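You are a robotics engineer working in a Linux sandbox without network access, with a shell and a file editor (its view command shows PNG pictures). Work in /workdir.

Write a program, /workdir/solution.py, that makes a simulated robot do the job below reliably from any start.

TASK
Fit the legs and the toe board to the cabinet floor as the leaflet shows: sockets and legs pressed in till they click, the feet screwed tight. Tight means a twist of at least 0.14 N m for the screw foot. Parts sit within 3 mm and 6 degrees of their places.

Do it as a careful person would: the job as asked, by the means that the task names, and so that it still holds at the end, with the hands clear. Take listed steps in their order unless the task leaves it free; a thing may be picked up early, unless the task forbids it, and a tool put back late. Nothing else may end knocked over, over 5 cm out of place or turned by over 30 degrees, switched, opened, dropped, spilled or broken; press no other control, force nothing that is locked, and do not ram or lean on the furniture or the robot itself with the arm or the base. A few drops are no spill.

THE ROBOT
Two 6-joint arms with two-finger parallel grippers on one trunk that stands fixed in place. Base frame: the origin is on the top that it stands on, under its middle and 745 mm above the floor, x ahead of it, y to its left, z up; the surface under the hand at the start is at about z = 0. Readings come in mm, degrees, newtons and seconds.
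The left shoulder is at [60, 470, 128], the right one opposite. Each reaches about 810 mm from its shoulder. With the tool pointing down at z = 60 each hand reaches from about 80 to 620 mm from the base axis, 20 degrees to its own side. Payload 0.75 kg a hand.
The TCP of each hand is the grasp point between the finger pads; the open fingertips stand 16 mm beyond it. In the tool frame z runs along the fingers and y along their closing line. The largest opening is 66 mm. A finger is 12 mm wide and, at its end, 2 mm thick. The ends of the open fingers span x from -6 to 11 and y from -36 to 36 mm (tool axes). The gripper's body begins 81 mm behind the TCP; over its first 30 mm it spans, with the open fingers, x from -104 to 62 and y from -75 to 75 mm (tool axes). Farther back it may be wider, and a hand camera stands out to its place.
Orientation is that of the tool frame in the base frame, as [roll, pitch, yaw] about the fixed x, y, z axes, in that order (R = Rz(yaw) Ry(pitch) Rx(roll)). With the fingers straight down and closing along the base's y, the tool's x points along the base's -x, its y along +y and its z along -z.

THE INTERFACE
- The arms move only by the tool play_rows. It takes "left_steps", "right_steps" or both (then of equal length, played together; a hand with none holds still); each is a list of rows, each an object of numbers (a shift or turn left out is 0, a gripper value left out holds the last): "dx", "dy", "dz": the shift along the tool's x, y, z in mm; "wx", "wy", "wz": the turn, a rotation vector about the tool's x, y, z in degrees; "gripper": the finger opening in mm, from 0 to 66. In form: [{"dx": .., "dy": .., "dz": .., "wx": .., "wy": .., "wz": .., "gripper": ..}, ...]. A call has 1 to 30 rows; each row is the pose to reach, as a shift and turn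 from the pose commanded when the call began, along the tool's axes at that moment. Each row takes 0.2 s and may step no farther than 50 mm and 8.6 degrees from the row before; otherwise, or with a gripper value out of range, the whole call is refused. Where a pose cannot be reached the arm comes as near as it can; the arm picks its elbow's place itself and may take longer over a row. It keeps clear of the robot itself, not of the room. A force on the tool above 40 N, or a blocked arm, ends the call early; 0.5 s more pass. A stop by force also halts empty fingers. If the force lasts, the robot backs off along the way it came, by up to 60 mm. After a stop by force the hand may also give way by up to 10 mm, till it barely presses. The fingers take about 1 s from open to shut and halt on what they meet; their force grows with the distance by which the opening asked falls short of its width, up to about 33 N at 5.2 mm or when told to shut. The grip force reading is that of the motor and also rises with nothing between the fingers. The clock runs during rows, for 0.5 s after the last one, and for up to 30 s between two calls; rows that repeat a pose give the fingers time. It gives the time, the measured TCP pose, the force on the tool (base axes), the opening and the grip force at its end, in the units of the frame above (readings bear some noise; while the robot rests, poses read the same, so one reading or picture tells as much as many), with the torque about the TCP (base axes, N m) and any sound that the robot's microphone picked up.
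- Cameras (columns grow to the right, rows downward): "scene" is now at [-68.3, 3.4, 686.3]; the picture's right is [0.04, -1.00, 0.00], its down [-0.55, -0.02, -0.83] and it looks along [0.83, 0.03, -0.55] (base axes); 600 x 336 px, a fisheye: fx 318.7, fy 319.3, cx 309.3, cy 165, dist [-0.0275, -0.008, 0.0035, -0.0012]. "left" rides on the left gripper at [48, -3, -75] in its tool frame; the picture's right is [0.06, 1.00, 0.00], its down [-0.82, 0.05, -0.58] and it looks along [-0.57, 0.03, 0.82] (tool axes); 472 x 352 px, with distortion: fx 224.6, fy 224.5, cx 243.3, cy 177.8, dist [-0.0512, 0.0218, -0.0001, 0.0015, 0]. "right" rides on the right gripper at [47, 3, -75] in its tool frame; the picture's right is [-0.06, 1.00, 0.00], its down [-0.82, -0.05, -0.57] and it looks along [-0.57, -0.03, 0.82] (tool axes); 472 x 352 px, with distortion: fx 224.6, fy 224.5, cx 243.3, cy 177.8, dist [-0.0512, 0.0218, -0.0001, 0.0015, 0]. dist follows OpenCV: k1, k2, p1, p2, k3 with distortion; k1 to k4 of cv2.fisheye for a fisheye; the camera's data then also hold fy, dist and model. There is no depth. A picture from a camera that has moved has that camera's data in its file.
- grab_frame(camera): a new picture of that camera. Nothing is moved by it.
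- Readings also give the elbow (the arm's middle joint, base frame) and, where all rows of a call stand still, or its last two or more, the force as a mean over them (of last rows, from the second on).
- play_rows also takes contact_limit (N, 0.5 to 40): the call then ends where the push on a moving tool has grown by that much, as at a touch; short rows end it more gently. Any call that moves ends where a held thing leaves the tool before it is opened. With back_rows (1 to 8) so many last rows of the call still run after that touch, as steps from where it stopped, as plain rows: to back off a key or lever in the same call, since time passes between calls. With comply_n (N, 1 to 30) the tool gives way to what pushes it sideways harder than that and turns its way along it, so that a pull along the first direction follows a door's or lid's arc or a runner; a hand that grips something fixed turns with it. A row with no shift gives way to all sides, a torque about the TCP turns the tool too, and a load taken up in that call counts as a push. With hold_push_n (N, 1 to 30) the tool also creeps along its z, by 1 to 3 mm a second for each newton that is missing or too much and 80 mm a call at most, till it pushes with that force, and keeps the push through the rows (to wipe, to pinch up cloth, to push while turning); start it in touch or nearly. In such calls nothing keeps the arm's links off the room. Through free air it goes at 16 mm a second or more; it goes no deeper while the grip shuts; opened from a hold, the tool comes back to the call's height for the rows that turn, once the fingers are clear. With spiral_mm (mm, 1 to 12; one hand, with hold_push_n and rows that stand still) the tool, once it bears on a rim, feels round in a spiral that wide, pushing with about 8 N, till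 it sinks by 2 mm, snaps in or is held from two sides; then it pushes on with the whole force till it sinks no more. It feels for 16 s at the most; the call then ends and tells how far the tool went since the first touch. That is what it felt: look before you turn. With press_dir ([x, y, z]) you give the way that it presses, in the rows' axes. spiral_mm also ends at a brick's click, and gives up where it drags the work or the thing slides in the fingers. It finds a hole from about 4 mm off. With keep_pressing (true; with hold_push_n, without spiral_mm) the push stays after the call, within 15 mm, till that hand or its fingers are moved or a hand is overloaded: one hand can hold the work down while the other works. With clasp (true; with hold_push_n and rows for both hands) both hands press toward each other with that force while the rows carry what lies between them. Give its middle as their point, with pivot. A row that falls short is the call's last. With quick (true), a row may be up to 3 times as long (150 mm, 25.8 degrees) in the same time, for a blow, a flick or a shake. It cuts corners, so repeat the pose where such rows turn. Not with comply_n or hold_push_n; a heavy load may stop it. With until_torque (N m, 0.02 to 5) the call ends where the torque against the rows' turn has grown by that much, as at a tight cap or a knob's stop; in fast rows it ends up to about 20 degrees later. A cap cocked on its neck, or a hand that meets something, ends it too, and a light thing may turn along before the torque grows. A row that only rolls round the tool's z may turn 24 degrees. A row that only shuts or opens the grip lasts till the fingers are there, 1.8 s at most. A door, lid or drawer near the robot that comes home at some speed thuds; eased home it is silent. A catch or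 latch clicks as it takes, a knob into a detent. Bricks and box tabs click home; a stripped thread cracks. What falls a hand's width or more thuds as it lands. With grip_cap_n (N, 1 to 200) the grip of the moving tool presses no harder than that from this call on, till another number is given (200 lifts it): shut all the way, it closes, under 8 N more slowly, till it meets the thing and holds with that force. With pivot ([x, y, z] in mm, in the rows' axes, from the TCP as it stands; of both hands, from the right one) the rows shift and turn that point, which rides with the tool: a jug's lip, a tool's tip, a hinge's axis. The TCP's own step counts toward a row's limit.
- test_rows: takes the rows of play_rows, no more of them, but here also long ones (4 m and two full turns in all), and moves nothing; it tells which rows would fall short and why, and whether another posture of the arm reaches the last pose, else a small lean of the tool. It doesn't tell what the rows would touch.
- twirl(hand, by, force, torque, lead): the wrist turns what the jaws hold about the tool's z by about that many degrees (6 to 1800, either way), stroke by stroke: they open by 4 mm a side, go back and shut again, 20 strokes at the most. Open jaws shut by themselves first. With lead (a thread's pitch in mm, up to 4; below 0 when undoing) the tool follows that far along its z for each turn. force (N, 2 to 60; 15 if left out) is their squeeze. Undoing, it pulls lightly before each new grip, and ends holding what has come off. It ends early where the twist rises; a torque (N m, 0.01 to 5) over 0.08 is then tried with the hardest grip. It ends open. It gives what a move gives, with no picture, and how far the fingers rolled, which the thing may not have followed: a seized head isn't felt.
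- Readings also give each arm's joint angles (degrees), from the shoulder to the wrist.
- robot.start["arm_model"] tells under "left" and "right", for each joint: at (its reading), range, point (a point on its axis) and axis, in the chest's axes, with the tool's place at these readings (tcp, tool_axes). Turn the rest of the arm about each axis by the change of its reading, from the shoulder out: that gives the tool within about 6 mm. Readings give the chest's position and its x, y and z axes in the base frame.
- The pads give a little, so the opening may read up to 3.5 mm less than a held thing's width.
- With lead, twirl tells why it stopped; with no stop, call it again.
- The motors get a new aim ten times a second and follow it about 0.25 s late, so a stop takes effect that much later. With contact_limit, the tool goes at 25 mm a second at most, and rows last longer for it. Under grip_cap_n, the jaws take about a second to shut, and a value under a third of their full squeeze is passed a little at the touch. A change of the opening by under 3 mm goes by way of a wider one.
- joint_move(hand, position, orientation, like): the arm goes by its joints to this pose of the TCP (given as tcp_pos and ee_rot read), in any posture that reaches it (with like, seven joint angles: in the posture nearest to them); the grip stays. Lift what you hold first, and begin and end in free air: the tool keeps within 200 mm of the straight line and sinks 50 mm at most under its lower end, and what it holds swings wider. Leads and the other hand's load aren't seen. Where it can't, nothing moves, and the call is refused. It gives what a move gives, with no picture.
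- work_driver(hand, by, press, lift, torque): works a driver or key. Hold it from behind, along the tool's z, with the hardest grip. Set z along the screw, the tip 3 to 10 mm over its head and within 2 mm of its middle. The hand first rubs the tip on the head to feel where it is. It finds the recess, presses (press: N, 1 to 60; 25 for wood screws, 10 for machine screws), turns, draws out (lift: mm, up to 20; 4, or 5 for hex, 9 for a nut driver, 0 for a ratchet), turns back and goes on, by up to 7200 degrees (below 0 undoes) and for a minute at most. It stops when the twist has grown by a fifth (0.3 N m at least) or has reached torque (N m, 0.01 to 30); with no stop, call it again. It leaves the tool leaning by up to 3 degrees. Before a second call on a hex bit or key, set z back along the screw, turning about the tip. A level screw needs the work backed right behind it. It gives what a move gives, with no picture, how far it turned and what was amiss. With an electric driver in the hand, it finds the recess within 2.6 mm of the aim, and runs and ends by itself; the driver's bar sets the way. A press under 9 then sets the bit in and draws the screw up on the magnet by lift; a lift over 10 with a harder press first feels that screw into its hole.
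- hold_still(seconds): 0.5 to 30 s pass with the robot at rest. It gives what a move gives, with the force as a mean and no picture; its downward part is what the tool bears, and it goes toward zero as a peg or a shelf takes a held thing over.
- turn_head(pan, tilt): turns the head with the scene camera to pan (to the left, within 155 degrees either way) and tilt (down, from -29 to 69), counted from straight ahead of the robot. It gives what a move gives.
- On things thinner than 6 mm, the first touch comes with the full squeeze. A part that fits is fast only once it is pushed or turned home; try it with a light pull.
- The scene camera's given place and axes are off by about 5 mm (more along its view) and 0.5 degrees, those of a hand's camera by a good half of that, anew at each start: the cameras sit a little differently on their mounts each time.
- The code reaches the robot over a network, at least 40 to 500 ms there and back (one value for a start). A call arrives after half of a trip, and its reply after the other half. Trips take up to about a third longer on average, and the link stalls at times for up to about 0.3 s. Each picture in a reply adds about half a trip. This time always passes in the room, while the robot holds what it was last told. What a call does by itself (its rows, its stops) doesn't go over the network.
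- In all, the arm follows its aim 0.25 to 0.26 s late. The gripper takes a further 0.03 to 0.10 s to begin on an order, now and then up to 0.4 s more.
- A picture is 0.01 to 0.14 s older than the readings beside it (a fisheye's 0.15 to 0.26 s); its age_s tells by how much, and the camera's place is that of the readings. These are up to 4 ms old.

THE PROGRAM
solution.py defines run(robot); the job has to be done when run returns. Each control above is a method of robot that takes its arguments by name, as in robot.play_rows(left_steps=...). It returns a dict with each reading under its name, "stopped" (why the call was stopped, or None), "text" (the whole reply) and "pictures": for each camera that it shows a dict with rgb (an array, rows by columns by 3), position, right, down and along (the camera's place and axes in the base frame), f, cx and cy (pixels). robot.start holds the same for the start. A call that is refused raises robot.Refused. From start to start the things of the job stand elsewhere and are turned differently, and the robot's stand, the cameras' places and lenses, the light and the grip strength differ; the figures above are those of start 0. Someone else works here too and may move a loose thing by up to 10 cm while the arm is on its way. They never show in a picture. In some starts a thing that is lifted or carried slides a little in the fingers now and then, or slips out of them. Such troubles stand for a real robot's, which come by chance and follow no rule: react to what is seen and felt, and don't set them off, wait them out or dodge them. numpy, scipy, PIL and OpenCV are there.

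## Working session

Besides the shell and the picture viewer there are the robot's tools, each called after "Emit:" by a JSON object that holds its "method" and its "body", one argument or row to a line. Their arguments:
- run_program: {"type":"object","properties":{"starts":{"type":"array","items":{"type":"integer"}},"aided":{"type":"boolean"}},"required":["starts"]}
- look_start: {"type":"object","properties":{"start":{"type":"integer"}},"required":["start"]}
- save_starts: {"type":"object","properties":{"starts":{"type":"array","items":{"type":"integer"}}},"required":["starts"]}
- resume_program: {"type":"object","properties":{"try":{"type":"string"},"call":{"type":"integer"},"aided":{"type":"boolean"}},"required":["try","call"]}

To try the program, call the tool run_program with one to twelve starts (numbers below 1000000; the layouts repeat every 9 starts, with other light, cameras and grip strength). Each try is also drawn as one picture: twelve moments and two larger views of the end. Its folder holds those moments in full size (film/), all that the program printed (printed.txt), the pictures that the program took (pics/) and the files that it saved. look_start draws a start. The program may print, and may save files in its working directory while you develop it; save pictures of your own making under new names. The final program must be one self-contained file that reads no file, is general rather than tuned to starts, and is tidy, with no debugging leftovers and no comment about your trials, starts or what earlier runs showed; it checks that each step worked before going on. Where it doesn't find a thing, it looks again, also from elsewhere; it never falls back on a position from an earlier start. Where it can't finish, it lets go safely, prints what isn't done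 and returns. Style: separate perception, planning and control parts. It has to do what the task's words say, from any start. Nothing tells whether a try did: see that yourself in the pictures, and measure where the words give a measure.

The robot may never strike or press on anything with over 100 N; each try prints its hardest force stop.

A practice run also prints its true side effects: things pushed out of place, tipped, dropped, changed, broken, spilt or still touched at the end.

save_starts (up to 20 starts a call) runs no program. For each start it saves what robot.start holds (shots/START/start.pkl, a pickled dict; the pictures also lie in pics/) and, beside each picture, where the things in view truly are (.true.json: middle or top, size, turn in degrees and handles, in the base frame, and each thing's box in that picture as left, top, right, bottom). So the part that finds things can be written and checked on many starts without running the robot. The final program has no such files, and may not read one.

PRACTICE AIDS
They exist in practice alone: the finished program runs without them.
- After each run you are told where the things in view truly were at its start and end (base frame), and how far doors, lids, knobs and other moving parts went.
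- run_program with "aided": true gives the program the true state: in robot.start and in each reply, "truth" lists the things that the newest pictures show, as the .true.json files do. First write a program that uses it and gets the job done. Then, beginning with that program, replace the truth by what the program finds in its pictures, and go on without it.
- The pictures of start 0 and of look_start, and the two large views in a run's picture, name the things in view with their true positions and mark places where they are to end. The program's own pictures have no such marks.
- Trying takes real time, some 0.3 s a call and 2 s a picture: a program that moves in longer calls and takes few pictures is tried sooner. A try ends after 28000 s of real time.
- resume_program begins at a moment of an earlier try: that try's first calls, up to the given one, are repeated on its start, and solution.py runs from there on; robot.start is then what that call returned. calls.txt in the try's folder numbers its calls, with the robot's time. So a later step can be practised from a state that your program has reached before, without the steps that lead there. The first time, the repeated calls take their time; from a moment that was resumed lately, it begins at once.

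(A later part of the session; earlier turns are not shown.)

```bash
cd /workdir; cat src/c_view.py src/d_kit.py
```

```text
# ======================================================================================
# Perception: pictures, and fitting poses to the edges in them
# ======================================================================================

VIVID = 2.0 * np.eye(3) - 1.0 / 3  # counts hue double against brightness, which shade changes more


class View:
    """A picture with its lens. T is the camera's pose; mask marks the pixels that the own fingers hide."""

    def __init__(self, picture):
        self.rgb = cv2.GaussianBlur(np.asarray(picture["rgb"], np.float32), (0, 0), 0.6)
        self.height, self.width = self.rgb.shape[:2]
        self.K = np.array([[picture["f"], 0, picture["cx"] - 0.5], [0, picture["fy"], picture["cy"] - 0.5], [0, 0, 1.0]])
        self.dist = np.array(picture["dist"], float)
        self.fisheye = picture["model"] == "fisheye"
        axes = np.array([picture["right"], picture["down"], picture["along"]], float).T
        self.T = pose(picture["position"], Rotation.from_matrix(axes).as_matrix())
        self.mask = np.zeros((self.height, self.width), bool)

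    def pixels(self, local):
        """Pixels of points given in the camera's frame; those behind it land outside the picture."""
        xy = local[..., :2] / np.maximum(local[..., 2:], 1e-3)
        r2, d = np.minimum((xy ** 2).sum(-1), 6.0), self.dist
        if self.fisheye:
            r = np.sqrt(r2) + 1e-9
            a = np.arctan(r)
            xy = xy * (a * (1 + d[0] * a ** 2 + d[1] * a ** 4 + d[2] * a ** 6 + d[3] * a ** 8) / r)[..., None]
        else:
            x, y = np.clip(xy[..., 0], -3, 3), np.clip(xy[..., 1], -3, 3)
            skew = np.stack([2 * d[2] * x * y + d[3] * (r2 + 2 * x * x), d[2] * (r2 + 2 * y * y) + 2 * d[3] * x * y], -1)
            xy = xy * (1 + d[0] * r2 + d[1] * r2 ** 2 + d[4] * r2 ** 3)[..., None] + skew
        return np.clip(xy * np.diag(self.K)[:2] + self.K[:2, 2], -1e4, 1e4)

    def project(self, points):
        return self.pixels(apply(inverse(self.T), points))

    def rays(self, uv):
        undistort = cv2.fisheye.undistortPoints if self.fisheye else cv2.undistortPoints
        xy = undistort(np.asarray(uv, float).reshape(-1, 1, 2), self.K, self.dist).reshape(-1, 2)
        return unit(np.c_[xy, np.ones(len(xy))]) @ self.T[:3, :3].T

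    def on_plane(self, uv, z):
        rays = self.rays(uv)
        return self.T[:3, 3] + rays * ((z - self.T[2, 3]) / rays[:, 2:])

    def shows(self, uv, margin=3):
        u, v = uv[..., 0], uv[..., 1]
        inside = (u >= margin) & (v >= margin) & (u <= self.width - 1 - margin) & (v <= self.height - 1 - margin)
        return inside & ~self.mask[np.where(inside, v + 0.5, 0).astype(int), np.where(inside, u + 0.5, 0).astype(int)]

    def hide(self, middles, radii):
        """Masks what lies behind some balls."""
        mask = self.mask.astype(np.uint8)
        sizes = 1.15 * self.K[0, 0] * radii / np.maximum(np.linalg.norm(middles - self.T[:3, 3], axis=1), radii)
        for uv, size in zip(self.project(middles), sizes):
            cv2.circle(mask, tuple(uv.round().astype(int).tolist()), int(size + 3), 1, -1)
        self.mask = mask > 0

    def sample(self, uv):
        """Colours at an array of pixels of any shape."""
        flat = np.asarray(uv, np.float32).reshape(-1, 2)
        grid = np.resize(flat, (len(flat) // 1024 + 1, 1024, 2))
        colours = cv2.remap(self.rgb, grid[..., 0], grid[..., 1], cv2.INTER_LINEAR, borderMode=cv2.BORDER_REPLICATE)
        return colours.reshape(-1, 3)[:len(flat)].reshape(uv.shape[:-1] + (3,))


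class Edges:
    """Points on the visible edges of things, with the change of colour that is expected across each."""

    SPACING = 4.5

    def __init__(self, view, things, wanted=None):
        eye, step = view.T[:3, 3], self.SPACING / view.K[0, 0]
        local, tangents, owner = [np.zeros((0, 3))], [np.zeros((0, 3))], [np.zeros(0, int)]
        for number, thing in enumerate(things):
            if thing.kind != "backdrop" and (wanted is None or thing in wanted):
                own_eye = apply(inverse(thing.T), eye)
                for solid in thing.shape.solids:
                    p, t = solid.edges(own_eye, step)
                    local.append(p), tangents.append(t), owner.append(np.full(len(p), number))
        self.things = things
        self.local, self.tangent, self.owner = np.vstack(local), np.vstack(tangents), np.concatenate(owner)
        self.contrast = np.zeros((len(self.owner), 3))
        self.keep(view.shows(view.project(self.points())))
        if len(self.owner):
            offset = self.points() - eye
            self.keep(cast(things, eye, unit(offset))[0] > np.linalg.norm(offset, axis=1) - 0.7)
        if len(self.owner):
            uv, normal = self.in_picture(view)
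            sides = []
            for side in (1.2, -1.2):
                _, colour, index = cast(things, eye, view.rays(uv + side * normal))
                sides.append(np.where(index[:, None] < 0, np.nan, colour))
            dark = np.fmin(sides[0].max(1), sides[1].max(1)) < 60
            room = np.where(dark[:, None], 130.0, np.fmin(*sides))
            self.contrast = np.nan_to_num(np.where(np.isnan(sides[0]), room, sides[0])
                                          - np.where(np.isnan(sides[1]), room, sides[1])) @ VIVID
            self.keep(np.linalg.norm(self.contrast, axis=1) > 35)

    def keep(self, chosen):
        self.local, self.tangent = self.local[chosen], self.tangent[chosen]
        self.owner, self.contrast = self.owner[chosen], self.contrast[chosen]

    def points(self, local=None):
        poses = np.array([thing.T for thing in self.things])[self.owner]
        return np.einsum("nij,nj->ni", poses[:, :3, :3], self.local if local is None else local) + poses[:, :3, 3]

    def in_picture(self, view):
        """The points' pixels, and unit normals to the edges there."""
        uv = view.project(self.points())
        along = unit(view.project(self.points(self.local + 0.05 * self.tangent)) - uv)
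        return uv, np.c_[-along[:, 1], along[:, 0]]

    def strength(self, view, uv, normal, chosen=slice(None)):
        """How well the picture's change of colour at uv (... x points x 2) agrees with the expected one, 0 to 1."""
        change = (view.sample(uv + normal) - view.sample(uv - normal)) @ VIVID
        size = np.linalg.norm(self.contrast[chosen], axis=1)
        agree = np.maximum((change * self.contrast[chosen]).sum(-1) / size, 0)
        agree *= (agree / (np.linalg.norm(change, axis=-1) + 1e-6)) ** 2
        return agree / (agree + 8 + 0.15 * size) * view.shows(uv, 1)

    def seek(self, view, reach):
        """For each point the offset along its normal to the likeliest edge within reach, and a weight for it."""
        uv, normal = self.in_picture(view)
        offsets = np.arange(-reach - 1, reach + 1.01, 0.5)
        s = self.strength(view, uv + offsets[:, None, None] * normal, normal)
        peak = (s[1:-1] >= s[:-2]) & (s[1:-1] > s[2:]) & (s[:-2] > 0) & (s[2:] > 0)
        best = (peak * s[1:-1] * np.exp(-0.5 * (offsets[1:-1, None] / (0.8 * reach + 0.5)) ** 2)).argmax(0)
        n = np.arange(len(uv))
        before, top, after = s[best, n], s[best + 1, n], s[best + 2, n]
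        fine = 0.25 * (before - after) / np.minimum(before - 2 * top + after, -1e-6)
        weight = peak[best, n] * np.clip((top - 0.15) / 0.35, 0, 1)
        return uv, normal, offsets[best + 1] + np.clip(fine, -0.5, 0.5), weight


class Fit:
    """Moves the camera and the free things, each within its doubt, till the model's edges lie on the picture's."""

    PIXEL_NOISE = 1.6

    def __init__(self, view, things, camera_cov=None, free=(), wanted=None, pivot=None):
        self.view, self.things, self.free, self.wanted = view, things, list(free), wanted
        self.pivot = view.T[:3, 3].copy() if pivot is None else pivot
        self.rig = inverse(pose(self.pivot)) @ view.T
        self.priors = [pose(self.pivot)] + [thing.T for thing in self.free]
        self.cov = np.diag(np.concatenate([np.zeros(6)] + [thing.doubt ** 2 for thing in self.free]) + 1e-12)
        if camera_cov is not None:
            self.cov[:6, :6] += camera_cov
        self.prior_info = np.linalg.inv(self.cov)
        self.info = np.zeros_like(self.cov)
        self.state = np.zeros(len(self.cov))
        self.edges, self.matched = None, None

    def put(self, state):
        self.state = state
        self.view.T = nudged(self.priors[0], state[:6]) @ self.rig
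        for k, thing in enumerate(self.free, 1):
            thing.T = nudged(self.priors[k], state[6 * k:6 * k + 6])

    def slopes(self, uv, normal):
        """How far each edge point moves along its normal for a change of each unknown."""
        points = self.edges.points()
        push = np.stack([((self.view.project(points + 0.02 * axis) - uv) * normal).sum(1) / 0.02 for axis in np.eye(3)], 1)
        J = np.zeros((len(uv), len(self.state)))
        J[:, :6] = -np.c_[push, np.cross(points - self.pivot - self.state[:3], push)]
        for k, thing in enumerate(self.free, 1):
            own = self.edges.owner == self.things.index(thing)
            J[own, 6 * k:6 * k + 6] = np.c_[push[own], np.cross(points[own] - thing.p, push[own])]
        return J

    def refine(self, reaches):
        for reach in reaches:
            uv, normal, offset, weight = self.edges.seek(self.view, reach)
            J, change, scale = self.slopes(uv, normal), np.zeros(len(self.state)), 0.45 + 0.22 * reach
            for scale in (2.5 * scale, 1.5 * scale, scale, scale):
                w = weight / (1 + ((offset - J @ change) / scale) ** 2) ** 2 / max(self.PIXEL_NOISE, 1.5 * scale) ** 2
                self.info = J.T @ (J * w[:, None])
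                change = np.linalg.solve(self.info + self.prior_info, J.T @ (w * offset) - self.prior_info @ self.state)
            self.matched = weight * (np.abs(offset - J @ change) < 1.1)
            self.put(self.state + change)

    def scout(self, count):
        """The best of many states drawn within the doubts, best first."""
        uv, normal = self.edges.in_picture(self.view)
        chosen = np.linspace(0, len(uv) - 1, min(len(uv), 220)).astype(int)
        J = self.slopes(uv, normal)[chosen]
        offsets = np.arange(-60.0, 61.0)
        table = self.edges.strength(self.view, uv[chosen] + offsets[:, None, None] * normal[chosen], normal[chosen], chosen)
        table = cv2.GaussianBlur(cv2.dilate(table.astype(np.float32), np.ones((3, 1))), (1, 0), sigmaX=1, sigmaY=1.5)
        random, root = np.random.default_rng(0), np.linalg.cholesky(self.cov)
        draws = random.normal(size=(count, len(root))) * random.uniform(0.3, 1.3, (count, 1))
        for width in (0.35, 0.2, 0.1, 0.05):
            moves = np.clip(draws @ root.T @ J.T + 60.5, 0, 120).astype(int)
            score = table[moves, np.arange(len(chosen))].mean(1) - 0.002 * (draws ** 2).sum(1)
            best = draws[np.argsort(-score)[:count // 25]]
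            draws = np.repeat(best, 25, 0) + random.normal(size=(25 * len(best), len(root))) * width
        picks = [best[0]]
        for draw in best[1:]:
            if len(picks) < 3 and all(np.abs(J @ root @ (draw - pick)).mean() > 2 for pick in picks):
                picks.append(draw)
        return [self.state + root @ pick for pick in picks]

    def solve(self, draws=0):
        self.edges = Edges(self.view, self.things, self.wanted)
        self.matched = np.zeros(len(self.edges.owner))
        if len(self.matched) < 8:
            return self
        first, results = self.edges, []
        for start in [self.state] + (self.scout(draws) if draws else []):
            self.put(start)
            self.edges = first
            self.refine((6, 4, 3))
            results.append((self.matched.mean() - 0.002 * self.state @ self.prior_info @ self.state, self.state))
        self.put(max(results, key=lambda result: result[0])[1])
        self.edges = Edges(self.view, self.things, self.wanted)
        self.matched = np.zeros(len(self.edges.owner))
        if len(self.matched) >= 8:
            self.refine((3, 2, 1.5))
            self.cov = np.linalg.inv(self.info + self.prior_info)
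        return self

    def support(self, thing=None):
        """The share of expected edge points that were found, and their number."""
        own = self.matched if thing is None else self.matched[self.edges.owner == self.things.index(thing)]
        return (own.mean() if len(own) else 0.0), len(own)

    def doubt_of(self, thing):
        k = 6 + 6 * self.free.index(thing)
        return np.sqrt(np.diag(self.cov)[k:k + 6])


# ======================================================================================
# Perception: the shapes of the kit, of its jig and of the fingers
# ======================================================================================

SOCKET_HEIGHT, SOCKET_FLOOR, PEG = 26.0, 4.0, 11.0
LEG_HEIGHT, HEAD, STEM = 68.0, 14.2, 19.0
RING, CHANNEL_X, CHANNEL_FLOOR, CHANNEL_DROP = 12.0, -44.0, -23.0, 26.0
BOARD_LENGTH, BOARD_HEIGHT, PANEL_THICKNESS = 305.0, 80.0, 18.0

# The origin of a part lies on its axis, in the face that it rests on once it is fitted.
SHAPES = {
    "socket": Shape(Lathe([(0, -PEG, "black"), (6.8, -PEG, "black"), (6.8, 0, "black"), (25.9, 0, "black"),
                           (25.9, 3.3, "black"), (21, 4, "black"), (21, SOCKET_HEIGHT, "black"),
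                           (17.2, SOCKET_HEIGHT, "cavity"), (17.2, SOCKET_FLOOR, "cavity"), (0, SOCKET_FLOOR, "cavity")])),
    "leg": Shape(Lathe([(0, 0, "steel"), (16, 0, "steel"), (16, 60.2, "brass"), (16.1, 60.2, "brass"),
                        (16.1, LEG_HEIGHT, "brass"), (12.3, LEG_HEIGHT, "brass"), (12.3, 63, "cavity"),
                        (12.3, 30, "cavity"), (0, 30, "cavity")])),
    "foot": Shape(Lathe([(0, -STEM, "black"), (10.5, -STEM, "black"), (10.5, 0, "black"), (23.6, 0, "black"),
                         (23.6, 11.5, "black"), (22.2, 13.8, "black"), (16, HEAD, "pad"), (0, HEAD, "pad")])),
    "clip": Shape(Lathe([(16.7, 0, "white"), (21.5, 0, "white"), (21.5, RING, "white"), (16.7, RING, "white"),
                         (16.7, 0, "white")]),
                  Block((-34, -8, 0), (-19, 8, RING), "white"),
                  Block((-37.2, -15, -CHANNEL_DROP), (-34, 15, RING), "white"),
                  Block((-53.5, -15, -CHANNEL_DROP), (-50.6, 15, RING), "white"),
                  Block((-50.6, -15, -CHANNEL_DROP), (-37.2, 15, CHANNEL_FLOOR), "white")),
    "board": Shape(Block((-6, -BOARD_LENGTH / 2, 0), (6, BOARD_LENGTH / 2, BOARD_HEIGHT), "white")),
    "easel": Shape(Block((-96, -210, 0), (96, 210, 2), "card"),
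                   Placed(Block((-2, -210, 4), (2, 210, 305), "white"), (96, 0, 0), rot([0, -0.514, 0]))),
}

# The panel's origin is the middle of its top; its -x side bears the blue label.
HOLES = [(-45.0, 105.0), (-45.0, -105.0), (85.0, 105.0), (85.0, -105.0)]
LABEL_X, LABEL_LENGTH = -111.0, 200.0
MAT_TOP, BENCH_TOP = -PANEL_THICKNESS, -30.0
PANEL = Shape(Block((-125, -152.5, MAT_TOP), (125, 152.5, 0), "birch"),
              Block((LABEL_X - 9, -LABEL_LENGTH / 2, 0), (LABEL_X + 9, LABEL_LENGTH / 2, 0.05), "blue"),
              Block((-125.01, -152.5, MAT_TOP), (-125, 152.5, 0), "white"),
              *[Placed(Lathe([(7.4, 0, "bore"), (7.4, 0.05, "bore"), (0, 0.05, "bore")]), (x, y, 0)) for x, y in HOLES])
POST = Lathe([(19.5, MAT_TOP, "beech"), (19.5, 8, "beech"), (15.5, 8, "beech"), (15.5, 13, "beech"), (0, 13, "beech")])
JIG = {
    "mat": Shape(Block((-166, -399.5, BENCH_TOP), (167, 399.5, MAT_TOP), "mat")),
    "stops": Shape(*[Block((x * 134, y * 153, MAT_TOP), (x * 91, y * 163, -8), "beech") for x in (-1, 1) for y in (-1, 1)],
                   *[Block((-134, y * 153, MAT_TOP), (-125.7, y * 118, -8), "beech") for y in (-1, 1)]),
    "tray": Shape(Block((0, -335, MAT_TOP), (145, -190, -5), "beech")),
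    "rack": Shape(Block((-140, 268, MAT_TOP), (140, 308, 2), "beech")),
    "posts": Shape(Placed(POST, (-65, -220, 0)), Placed(POST, (-65, -305, 0))),
    "holders": Shape(*[Block((x * 122, 365 + y * 6.5, MAT_TOP), (x * 98, 365 + y * 16, -4), "beech")
                       for x in (-1, 1) for y in (-1, 1)]),
    "backdrop": Shape(Block((-450, -650, BENCH_TOP - 20), (210, 530, BENCH_TOP), "bench")),
}

# One finger as the hand camera sees it, in tool axes with y counted from the pad. Its first four sides are true edges.
FINGER = np.array([(-19.8, 5.15, -34.4), (-1.5, 0, 16), (8.4, 0, 16), (8.4, 2.1, 16), (16, 18.3, -21.4), (22, 22, -34),
                   (26, 30, -40), (26, 70, -40), (-40, 70, -70), (-32, 7, -70)])


def finger_lines(opening, sides, count=12):
    """Points along the first sides of both fingers' outlines, in tool axes, and the sides' directions."""
    ends = FINGER + [0, opening / 2, 0]
    runs = (np.roll(ends, -1, 0) - ends)[sides]
    points = ends[sides, None] + (np.arange(count)[:, None] + 0.5) / count * runs[:, None]
    runs = np.broadcast_to(unit(runs)[:, None], points.shape)
    return [(points.reshape(-1, 3) * [1, y, 1], runs.reshape(-1, 3) * [y, 1, y]) for y in (1, -1)]


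def mask_fingers(view, mount, opening):
    mask = np.zeros(view.mask.shape, np.uint8)
    for points, _ in finger_lines(opening, slice(None)):
        cv2.fillPoly(mask, [np.round(view.pixels(apply(inverse(mount), points))).astype(np.int32)], 1)
    view.mask = cv2.dilate(mask, np.ones((7, 7), np.uint8)) > 0


def fit_mount(views, mount):
    """The hand camera's pose on the tool, from the fingers' edges in (view, opening) pairs."""
    prior, state = np.diag(spread(3.0, 0.3) ** -2), np.zeros(6)
    for reach in (24, 16, 10, 6, 3, 2):
        rows, misses, offsets = [], [], np.arange(-reach, reach + 0.1, 0.25)
        for view, opening in views:
            points, runs = map(np.vstack, zip(*finger_lines(opening, [0, 1, 3])))
            def project(p, twist=state):
                return view.pixels(apply(inverse(nudged(mount, twist)), p))
            uv = project(points)
            along = unit(project(points + 0.05 * runs) - uv)
            normal = np.c_[along[:, 1], -along[:, 0]]
            inner, outer = (view.sample(uv + (offsets[:, None, None] + d) * normal).mean(-1) for d in (-1, 1))
            rise = (outer - inner) * (inner < 130)
            good = (rise.max(0) > 14) & (rise.argmax(0) % (len(offsets) - 1) > 0)
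            rows.append(np.stack([((project(points, state + d) - uv) * normal).sum(1) / 1e-4 for d in 1e-4 * np.eye(6)], 1)[good])
            misses.append(offsets[rise.argmax(0)][good])
        J, miss, change = np.vstack(rows), np.concatenate(misses), np.zeros(6)
        for scale in (reach, reach / 2, reach / 4, reach / 4):
            weight = 0.5 / (1 + ((miss - J @ change) / scale) ** 2) ** 2
            change = np.linalg.solve(J.T @ (J * weight[:, None]) + prior, J.T @ (weight * miss) - prior @ state)
        state = state + change
    return nudged(mount, state)
```

```bash
cd /workdir; cat src/e_search.py src/f_kin.py
```

```text
# ======================================================================================
# Perception: finding the panel, and parts whose place is not known
# ======================================================================================

KIT = {"socket": 4, "leg": 4, "clip": 2, "foot": 4, "board": 1}
ROUND = ("socket", "leg", "foot")
SEEN = 0.33  # the share of its edges that a thing must show

# How a part can rest on a flat top, as (pitch, roll) in degrees; it is supplied in the first way.
RESTS = {
    "socket": [(0, 0), (30, 0), (102, 0), (180, 0)],
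    "leg": [(0, 0), (90, 0), (180, 0)],
    "foot": [(0, 0), (55, 0), (90, 0), (180, 0)],
    "clip": [(25, 0), (180, 0), (-90, 0), (0, 90), (0, -90)],
    "board": [(0, 0), (90, 0)],
    "easel": [(0, 0)],
}
# What holds a part upright in the jig, and the height of the part's origin over its top.
NESTS = {"socket": ("tray", 0.0), "foot": ("rack", 2.0), "clip": ("posts", -5.0)}


def jig_at(T):
    return [Thing("panel", PANEL, T)] + [Thing(name, shape, T) for name, shape in JIG.items()]


def attitude(rest, yaw=0.0):
    return Rotation.from_euler("xyz", [math.radians(rest[1]), math.radians(rest[0]), yaw]).as_matrix()


def stand_height(kind, R):
    """The height of the origin of a part that rests on a flat top, turned by R."""
    return -(SHAPES[kind].skin @ R[2]).min()


def resting_doubt(kind, T, shift):
    """The doubt of a part that rests on something at T."""
    return spread((shift, shift, 0.4), (0, 0, 0 if kind in ROUND and abs(T[2, 2]) > 0.99 else 5))


def tops_under(jig, xy):
    """Height of the jig or bench at these places, and the number of the thing that is met there."""
    eye = np.r_[xy.mean(0), 1e6]
    rays = unit(np.c_[xy, np.zeros(len(xy))] - eye)
    depth, _, index = cast(jig, eye, rays)
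    return eye[2] + rays[:, 2] * depth, index


def find_panel(view):
    """The panel's pose, level on the bench, from its blue label and the edges round it. The view is aligned to it."""
    warmth = tones(view.rgb)[..., 0]
    blue = (warmth < np.median(warmth) - 4.2) & ~view.mask
    tape = cv2.morphologyEx(blue.astype(np.uint8), cv2.MORPH_CLOSE, np.ones((5, 15)))
    count, patches = cv2.connectedComponents(tape)
    stated, fits = view.T, []
    for number in range(1, count):
        view.T = stated
        spots = view.on_plane(np.argwhere(patches == number)[:, ::-1], -BENCH_TOP)[:, :2]
        middle, size, angle = cv2.minAreaRect(spots.astype(np.float32))
        if abs(max(size) - LABEL_LENGTH) < 50 and min(size) < 50:
            for yaw in np.radians(angle + 90 * (size[0] > size[1]) + np.array([0, 180])):
                view.T = stated
                T = pose((*middle, -BENCH_TOP), rot_z(yaw)) @ pose((-LABEL_X, 0, 0))
                loose = np.diag(spread((8, 10, 4), (0.7, 0.7, 2.5)) ** 2)
                fit = Fit(view, jig_at(T), loose, pivot=np.r_[middle, -BENCH_TOP]).solve(3000)
                fits.append((fit.support()[0], inverse(view.T) @ T))
    support, seen = max(fits, key=lambda fit: fit[0], default=(0, None))
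    view.T = stated
    if support < 0.5:
        return None
    T = stated @ seen
    T = pose(view.on_plane(view.project(T[None, :3, 3]), -BENCH_TOP)[0], rot_z(yaw_of(T)))
    view.T = T @ inverse(seen)
    return T


def refit(view, things, thing, turns=(0,)):
    """Fits a thing to the edges in a well placed view, trying it turned about its z by each angle. Gives the support."""
    before, others, trials = thing.T, [other for other in things if other is not thing], []
    for turn in turns:
        thing.T = before @ pose(R=rot_z(turn))
        fit = Fit(view, others + [thing], free=[thing], wanted=[thing]).solve(2000)
        trials.append((fit.matched.sum() / (len(fit.matched) + 10), thing.T))
    support, T = max(trials, key=lambda trial: trial[0])
    thing.T = T if support > SEEN else before
    return support


def tones(rgb):
    """Warmth and lightness of colours, each in units of what the light may change."""
    level = np.log(rgb + 10.0)
    return np.stack([(level[..., 0] - level[..., 2]) / 0.13, level.mean(-1) / 0.4], -1)


class Finder:
    """Tries parts in all their resting poses where a picture is greyer than the drawing of the known things."""

    def __init__(self, view, jig, known):
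        self.view, self.jig, self.eye = view, jig, view.T[:3, 3]
        self.stride = 1 if view.fisheye else 2
        u, v = np.meshgrid(np.arange(0, view.width, self.stride), np.arange(0, view.height, self.stride))
        self.rays, self.size = view.rays(np.stack([u, v], -1)), u.shape
        picture = view.rgb[v, u].reshape(-1, 3)
        self.depth, colour, _ = cast(jig + known, self.eye, self.rays)
        self.usable = np.isfinite(self.depth) & ~view.mask[v, u].ravel()
        self.trust = np.c_[np.clip((256 - picture.max(1)) / 12, 0.25, 1), np.ones(len(picture))]
        self.seen, drawn = tones(picture), tones(colour)
        if self.usable.any():
            self.seen -= np.median((self.seen - drawn)[self.usable], 0)
        self.misfit = self.loss(slice(None), drawn)
        grey = self.usable & ((drawn - self.seen)[:, 0] * self.trust[:, 0] > 1.5)
        self.grey = cv2.blur(grey.reshape(self.size).astype(np.float32), (7, 7)).ravel() > 0.3

    def loss(self, cells, expected):
        return np.log1p((((self.seen[cells] - expected) * self.trust[cells]) ** 2).sum(-1))

    def cells(self, points):
        uv = self.view.project(points)
        inside = self.view.shows(uv, self.stride)
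        u, v = np.moveaxis(np.where(inside[..., None], uv / self.stride + 0.5, 0).astype(int), -1, 0)
        return v * self.size[1] + u, inside

    def rate(self, kind, R, places):
        """How much better the picture is explained by a part at each of some close places: in all, and by area."""
        thing = Thing(kind, SHAPES[kind], pose(places.mean(0), R))
        toward = thing.middle - self.eye
        across = unit(np.cross(toward, self.view.T[:3, 0]))
        grid = np.linspace(-1, 1, 24) * thing.shape.reach
        rays = unit(toward + grid[:, None, None] * across + grid[:, None] * unit(np.cross(toward, across))).reshape(-1, 3)
        depth, colour, index = cast([thing], self.eye, rays)
        blur = 1.2 * np.linalg.norm(toward) / self.view.K[0, 0] / (grid[1] - grid[0])
        mixed = cv2.GaussianBlur(np.c_[colour, index == 0].reshape(24, 24, 4), (0, 0), blur).reshape(-1, 4)[index == 0]
        points = (self.eye + rays[index == 0] * depth[index == 0, None] - thing.p) + places[:, None]
        cells, inside = self.cells(points)
        shown = inside & self.usable[cells] & (self.depth[cells] > np.linalg.norm(points - self.eye, axis=-1) - 2)
        gain = ((self.misfit[cells] - self.loss(cells, tones(mixed[:, :3] / mixed[:, 3:]))) * shown).sum(1)
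        return gain * (grid[1] - grid[0]) ** 2, gain / max(points.shape[1], 1)

    def polished(self, kind, T):
        """The best pose near T, with its ratings."""
        around = np.array(list(itertools.product((-1, 0, 1), (-1, 0, 1), (0,)))) * SHAPES[kind].reach
        for share in (0.07, 0.04, 0.02, 0.01):
            trials = []
            for turn in (0,) if kind in ROUND and abs(T[2, 2]) > 0.99 else (-1.5 * share, 0, 1.5 * share):
                U = turned(T, rot_z(turn), apply(T, SHAPES[kind].middle))
                places = U[:3, 3] + share * around
                trials += zip(*self.rate(kind, U[:3, :3], places), (pose(p, U[:3, :3]) for p in places))
            gain, share_explained, T = max(trials, key=lambda trial: trial[0])
        return gain, share_explained, kind, T

    def guesses(self, kind, rests, area):
        """The best poses of a kind of part in each tile of the area, which is (low x and y, high x and y)."""
        shape, found = SHAPES[kind], {}
        xy = np.stack(np.meshgrid(*(np.arange(a, b, shape.reach / 8) for a, b in zip(*area))), -1).reshape(-1, 2)
        tops, under = tops_under(self.jig, xy)
        names = np.array([thing.kind for thing in self.jig] + ["floor"])[under]
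        nest, nested = NESTS.get(kind, ("", 0.0))
        flat = np.isin(names, ("panel", "mat", "tray", "rack", "backdrop"))
        ways = [(rest, flat, stand_height(kind, attitude(rest))) for rest in rests] + [((0, 0), names == nest, nested)]
        for rest, allowed, height in ways:
            plain = kind in ROUND and rest[0] % 180 == 0
            for yaw in [0] if plain else np.radians(np.arange(0, 360, 20 if shape.reach < 100 else 10)):
                R = attitude(rest, yaw)
                places = np.c_[xy, tops + height][allowed]
                cells, inside = self.cells(places + R @ shape.middle)
                places = places[inside & self.grey[cells]]
                tiles = np.round(places / [1.6 * shape.reach, 1.6 * shape.reach, 6]) @ [1, 1e3, 1e6]
                for tile in np.unique(tiles):
                    gain = self.rate(kind, R, places[tiles == tile])[0]
                    p = places[tiles == tile][gain.argmax()]
                    key = (rest, *np.round(p / (0.8 * shape.reach)))
                    if gain.max() > found.get(key, (0,))[0]:
                        found[key] = (gain.max(), pose(p, R))
        return [T for _, T in sorted(found.values(), key=lambda guess: -guess[0])]

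    def take(self, thing):
        depth, colour, _ = cast([thing], self.eye, self.rays)
        cells = np.flatnonzero(depth < self.depth)
        self.depth[cells], self.misfit[cells] = depth[cells], np.minimum(self.misfit[cells], self.loss(cells, tones(colour[cells])))

    def find(self, wanted, area, fallen=False):
        """Up to so many things of each wanted kind; with fallen, also those that no longer stand as supplied."""
        queue, found = [], []
        for kind, count in ((kind, count) for kind, count in wanted.items() if count):
            rests = RESTS[kind] if fallen else [] if kind in NESTS else RESTS[kind][:1]
            queue += [self.polished(kind, T) for T in self.guesses(kind, rests, area)[:8 + 4 * count]]
        while queue:
            queue.sort(key=lambda guess: guess[0])
            _, share, kind, T = queue.pop()
            thing = Thing(kind, SHAPES[kind], T, resting_doubt(kind, T, max(4, SHAPES[kind].reach / 7)))
            free = all(other.distance(apply(T, thing.shape.skin)).min() > -8 for other in found)
            if free and share > 0.15 and sum(other.kind == kind for other in found) < wanted[kind]:
                found.append(thing)
                self.take(thing)
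                queue = [(*(r[0] for r in self.rate(k, U[:3, :3], U[None, :3, 3])), k, U) for _, _, k, U in queue]
        return found
# ======================================================================================
# Planning: an arm's kinematics, as read and as the hand camera shows them to be
# ======================================================================================

JOINTS = [0, 1, 3, 4, 5, 6]
LEVER = np.array([1, 1, 1, 200, 200, 200.0])  # weighs turns against shifts


def dot(a, b):
    return (a * b).sum(-1)


def mix(a, b, angle):
    return a * np.cos(angle)[..., None] + b * np.sin(angle)[..., None]


class Chain:
    """Waist, shoulder, elbow and a ball wrist. Joint angles and poses may come in arrays.

    errors holds the joints' offsets, a twist of the tool and a twist of the shoulder; cov is their covariance.
    """

    FIRST_DOUBT = np.r_[np.radians([1.5, 0.7, 0.7, 3.5, 3.5, 3.5]), spread(3.5, 1.0), spread(8, 0.6)]
    DRIFT = np.r_[np.zeros(6), spread(0.2, 0.12), spread(0.5, 0.0)]

    def __init__(self, start, hand):
        model = start["arm_model"][hand]
        shoulder, elbow, wrist = np.array(model["point"])[[1, 3, 5]]
        self.shoulder = shoulder + start["chest position"]
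        self.upper, self.fore, self.reach = np.linalg.norm([elbow - shoulder, wrist - elbow, model["tcp"] - wrist], axis=1)
        self.bend = math.radians(model["at"][3]) - math.acos(unit(elbow - shoulder) @ unit(wrist - elbow))
        self.errors, self.cov = np.zeros(18), np.diag(self.FIRST_DOUBT ** 2)

    def links(self, q):
        """The tool's pose as the robot reads it, and each joint's point and axis."""
        waist, lift, fold, twist, pitch, roll = np.moveaxis(q, -1, 0)
        out, side = mix(AHEAD, LEFT, -waist), mix(LEFT, AHEAD, waist)
        fore, under = mix(UP, out, lift + fold), mix(out, -UP, lift + fold)
        elbow = self.shoulder + self.upper * mix(UP, out, lift + self.bend)
        wrist = elbow + self.fore * fore
        hinge = mix(side, under, twist)
        z = mix(fore, mix(under, -side, twist), pitch)
        y = mix(hinge, np.cross(hinge, z), roll)
        T = np.zeros(z.shape[:-1] + (4, 4))
        T[..., :3, :], T[..., 3, 3] = np.stack([np.cross(y, z), y, z, wrist + self.reach * z], -1), 1
        points = np.broadcast_arrays(self.shoulder, self.shoulder, elbow, wrist, wrist, wrist)
        return T, np.stack(points, -2), np.stack(np.broadcast_arrays(-UP, side, side, -fore, hinge, -z), -2)

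    def jacobian(self, q):
        T, points, axes = self.links(q)
        return T, np.vstack([np.cross(axes, T[:3, 3] - points).T, axes.T])

    def ends(self):
        base = nudged(pose(self.shoulder), self.errors[12:]) @ pose(-self.shoulder)
        return base, nudged(np.eye(4), self.errors[6:12])

    def tool(self, q):
        """Where the tool truly is at the joint readings q."""
        base, tip = self.ends()
        return base @ self.links(q + self.errors[:6])[0] @ tip

    def solve(self, T):
        """The joint readings, elbow up, at which the tool truly is at T; NaN where it is out of reach."""
        base, tip = self.ends()
        T = inverse(base) @ T @ inverse(tip)
        y, z = T[..., :3, 1], T[..., :3, 2]
        wrist = T[..., :3, 3] - self.reach * z - self.shoulder
        span, waist = np.linalg.norm(wrist, axis=-1), -np.arctan2(wrist[..., 1], wrist[..., 0])
        with np.errstate(invalid="ignore"):
            fold = self.bend + np.arccos((span ** 2 - self.upper ** 2 - self.fore ** 2) / (2 * self.upper * self.fore))
            rise = np.arccos((span ** 2 + self.upper ** 2 - self.fore ** 2) / (2 * self.upper * span))
        lift = np.arccos(wrist[..., 2] / span) - rise - self.bend
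        out, side = mix(AHEAD, LEFT, -waist), mix(LEFT, AHEAD, waist)
        fore, under = mix(UP, out, lift + fold), mix(out, -UP, lift + fold)
        twist, pitch = np.arctan2(-dot(z, side), dot(z, under)), np.arccos(np.clip(dot(z, fore), -1, 1))
        hinge = mix(side, under, twist)
        roll = np.arctan2(dot(y, np.cross(hinge, z)), dot(y, hinge))
        return np.stack([waist, lift, fold, twist, pitch, roll], -1) - self.errors[:6]

    def skeleton(self, q):
        """True places of the shoulder, the upper arm's knee, the elbow and the wrist."""
        q = q + self.errors[:6]
        points = self.links(q)[1][..., :4, :].copy()
        points[..., 1, :] += self.upper * math.cos(self.bend) * mix(UP, mix(AHEAD, LEFT, -q[..., 0]), q[..., 1])
        return apply(self.ends()[0], points)

    def slopes(self, q):
        T, J = self.jacobian(q + self.errors[:6])
        base = np.eye(6)
        base[:3, 3:] = np.cross(np.eye(3), T[:3, 3] - self.shoulder).T
        return np.hstack([J, np.kron(np.eye(2), T[:3, :3]), base])

    def tool_cov(self, q):
        H = self.slopes(q)
        return H @ self.cov @ H.T

    def drift(self, distance):
        self.cov += np.diag(self.DRIFT ** 2) * np.clip(distance / 150, 0.1, 1.0)

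    def learn(self, q, T, cov):
        """Takes in a fitted tool pose with its covariance; the fit began from tool(q) and tool_cov(q)."""
        before = self.tool_cov(q)
        gain = self.cov @ self.slopes(q).T @ np.linalg.inv(before)
        for _ in range(3):
            self.errors += gain @ gap(T, self.tool(q))
        self.cov -= gain @ (before - cov) @ gain.T

    def weight_torques(self, q):
        """About what gravity asks of each joint, in N m."""
        T, points, axes = self.links(q)
        elbow, wrist = points[2], points[4]
        middles = np.array([(self.shoulder + elbow) / 2, (2 * elbow + wrist) / 3, (elbow + 5 * wrist) / 6, T[:3, 3] - 115 * T[:3, 2]])
        masses = np.array([0.58, 0.36, 0.29, 0.65]) * (np.array([2, 3, 4, 6]) > np.arange(6)[:, None])
        arms = (masses[..., None] * (middles - points[:, None])).sum(1)
        return dot(np.cross(arms, -9.81e-3 * UP), axes)
```

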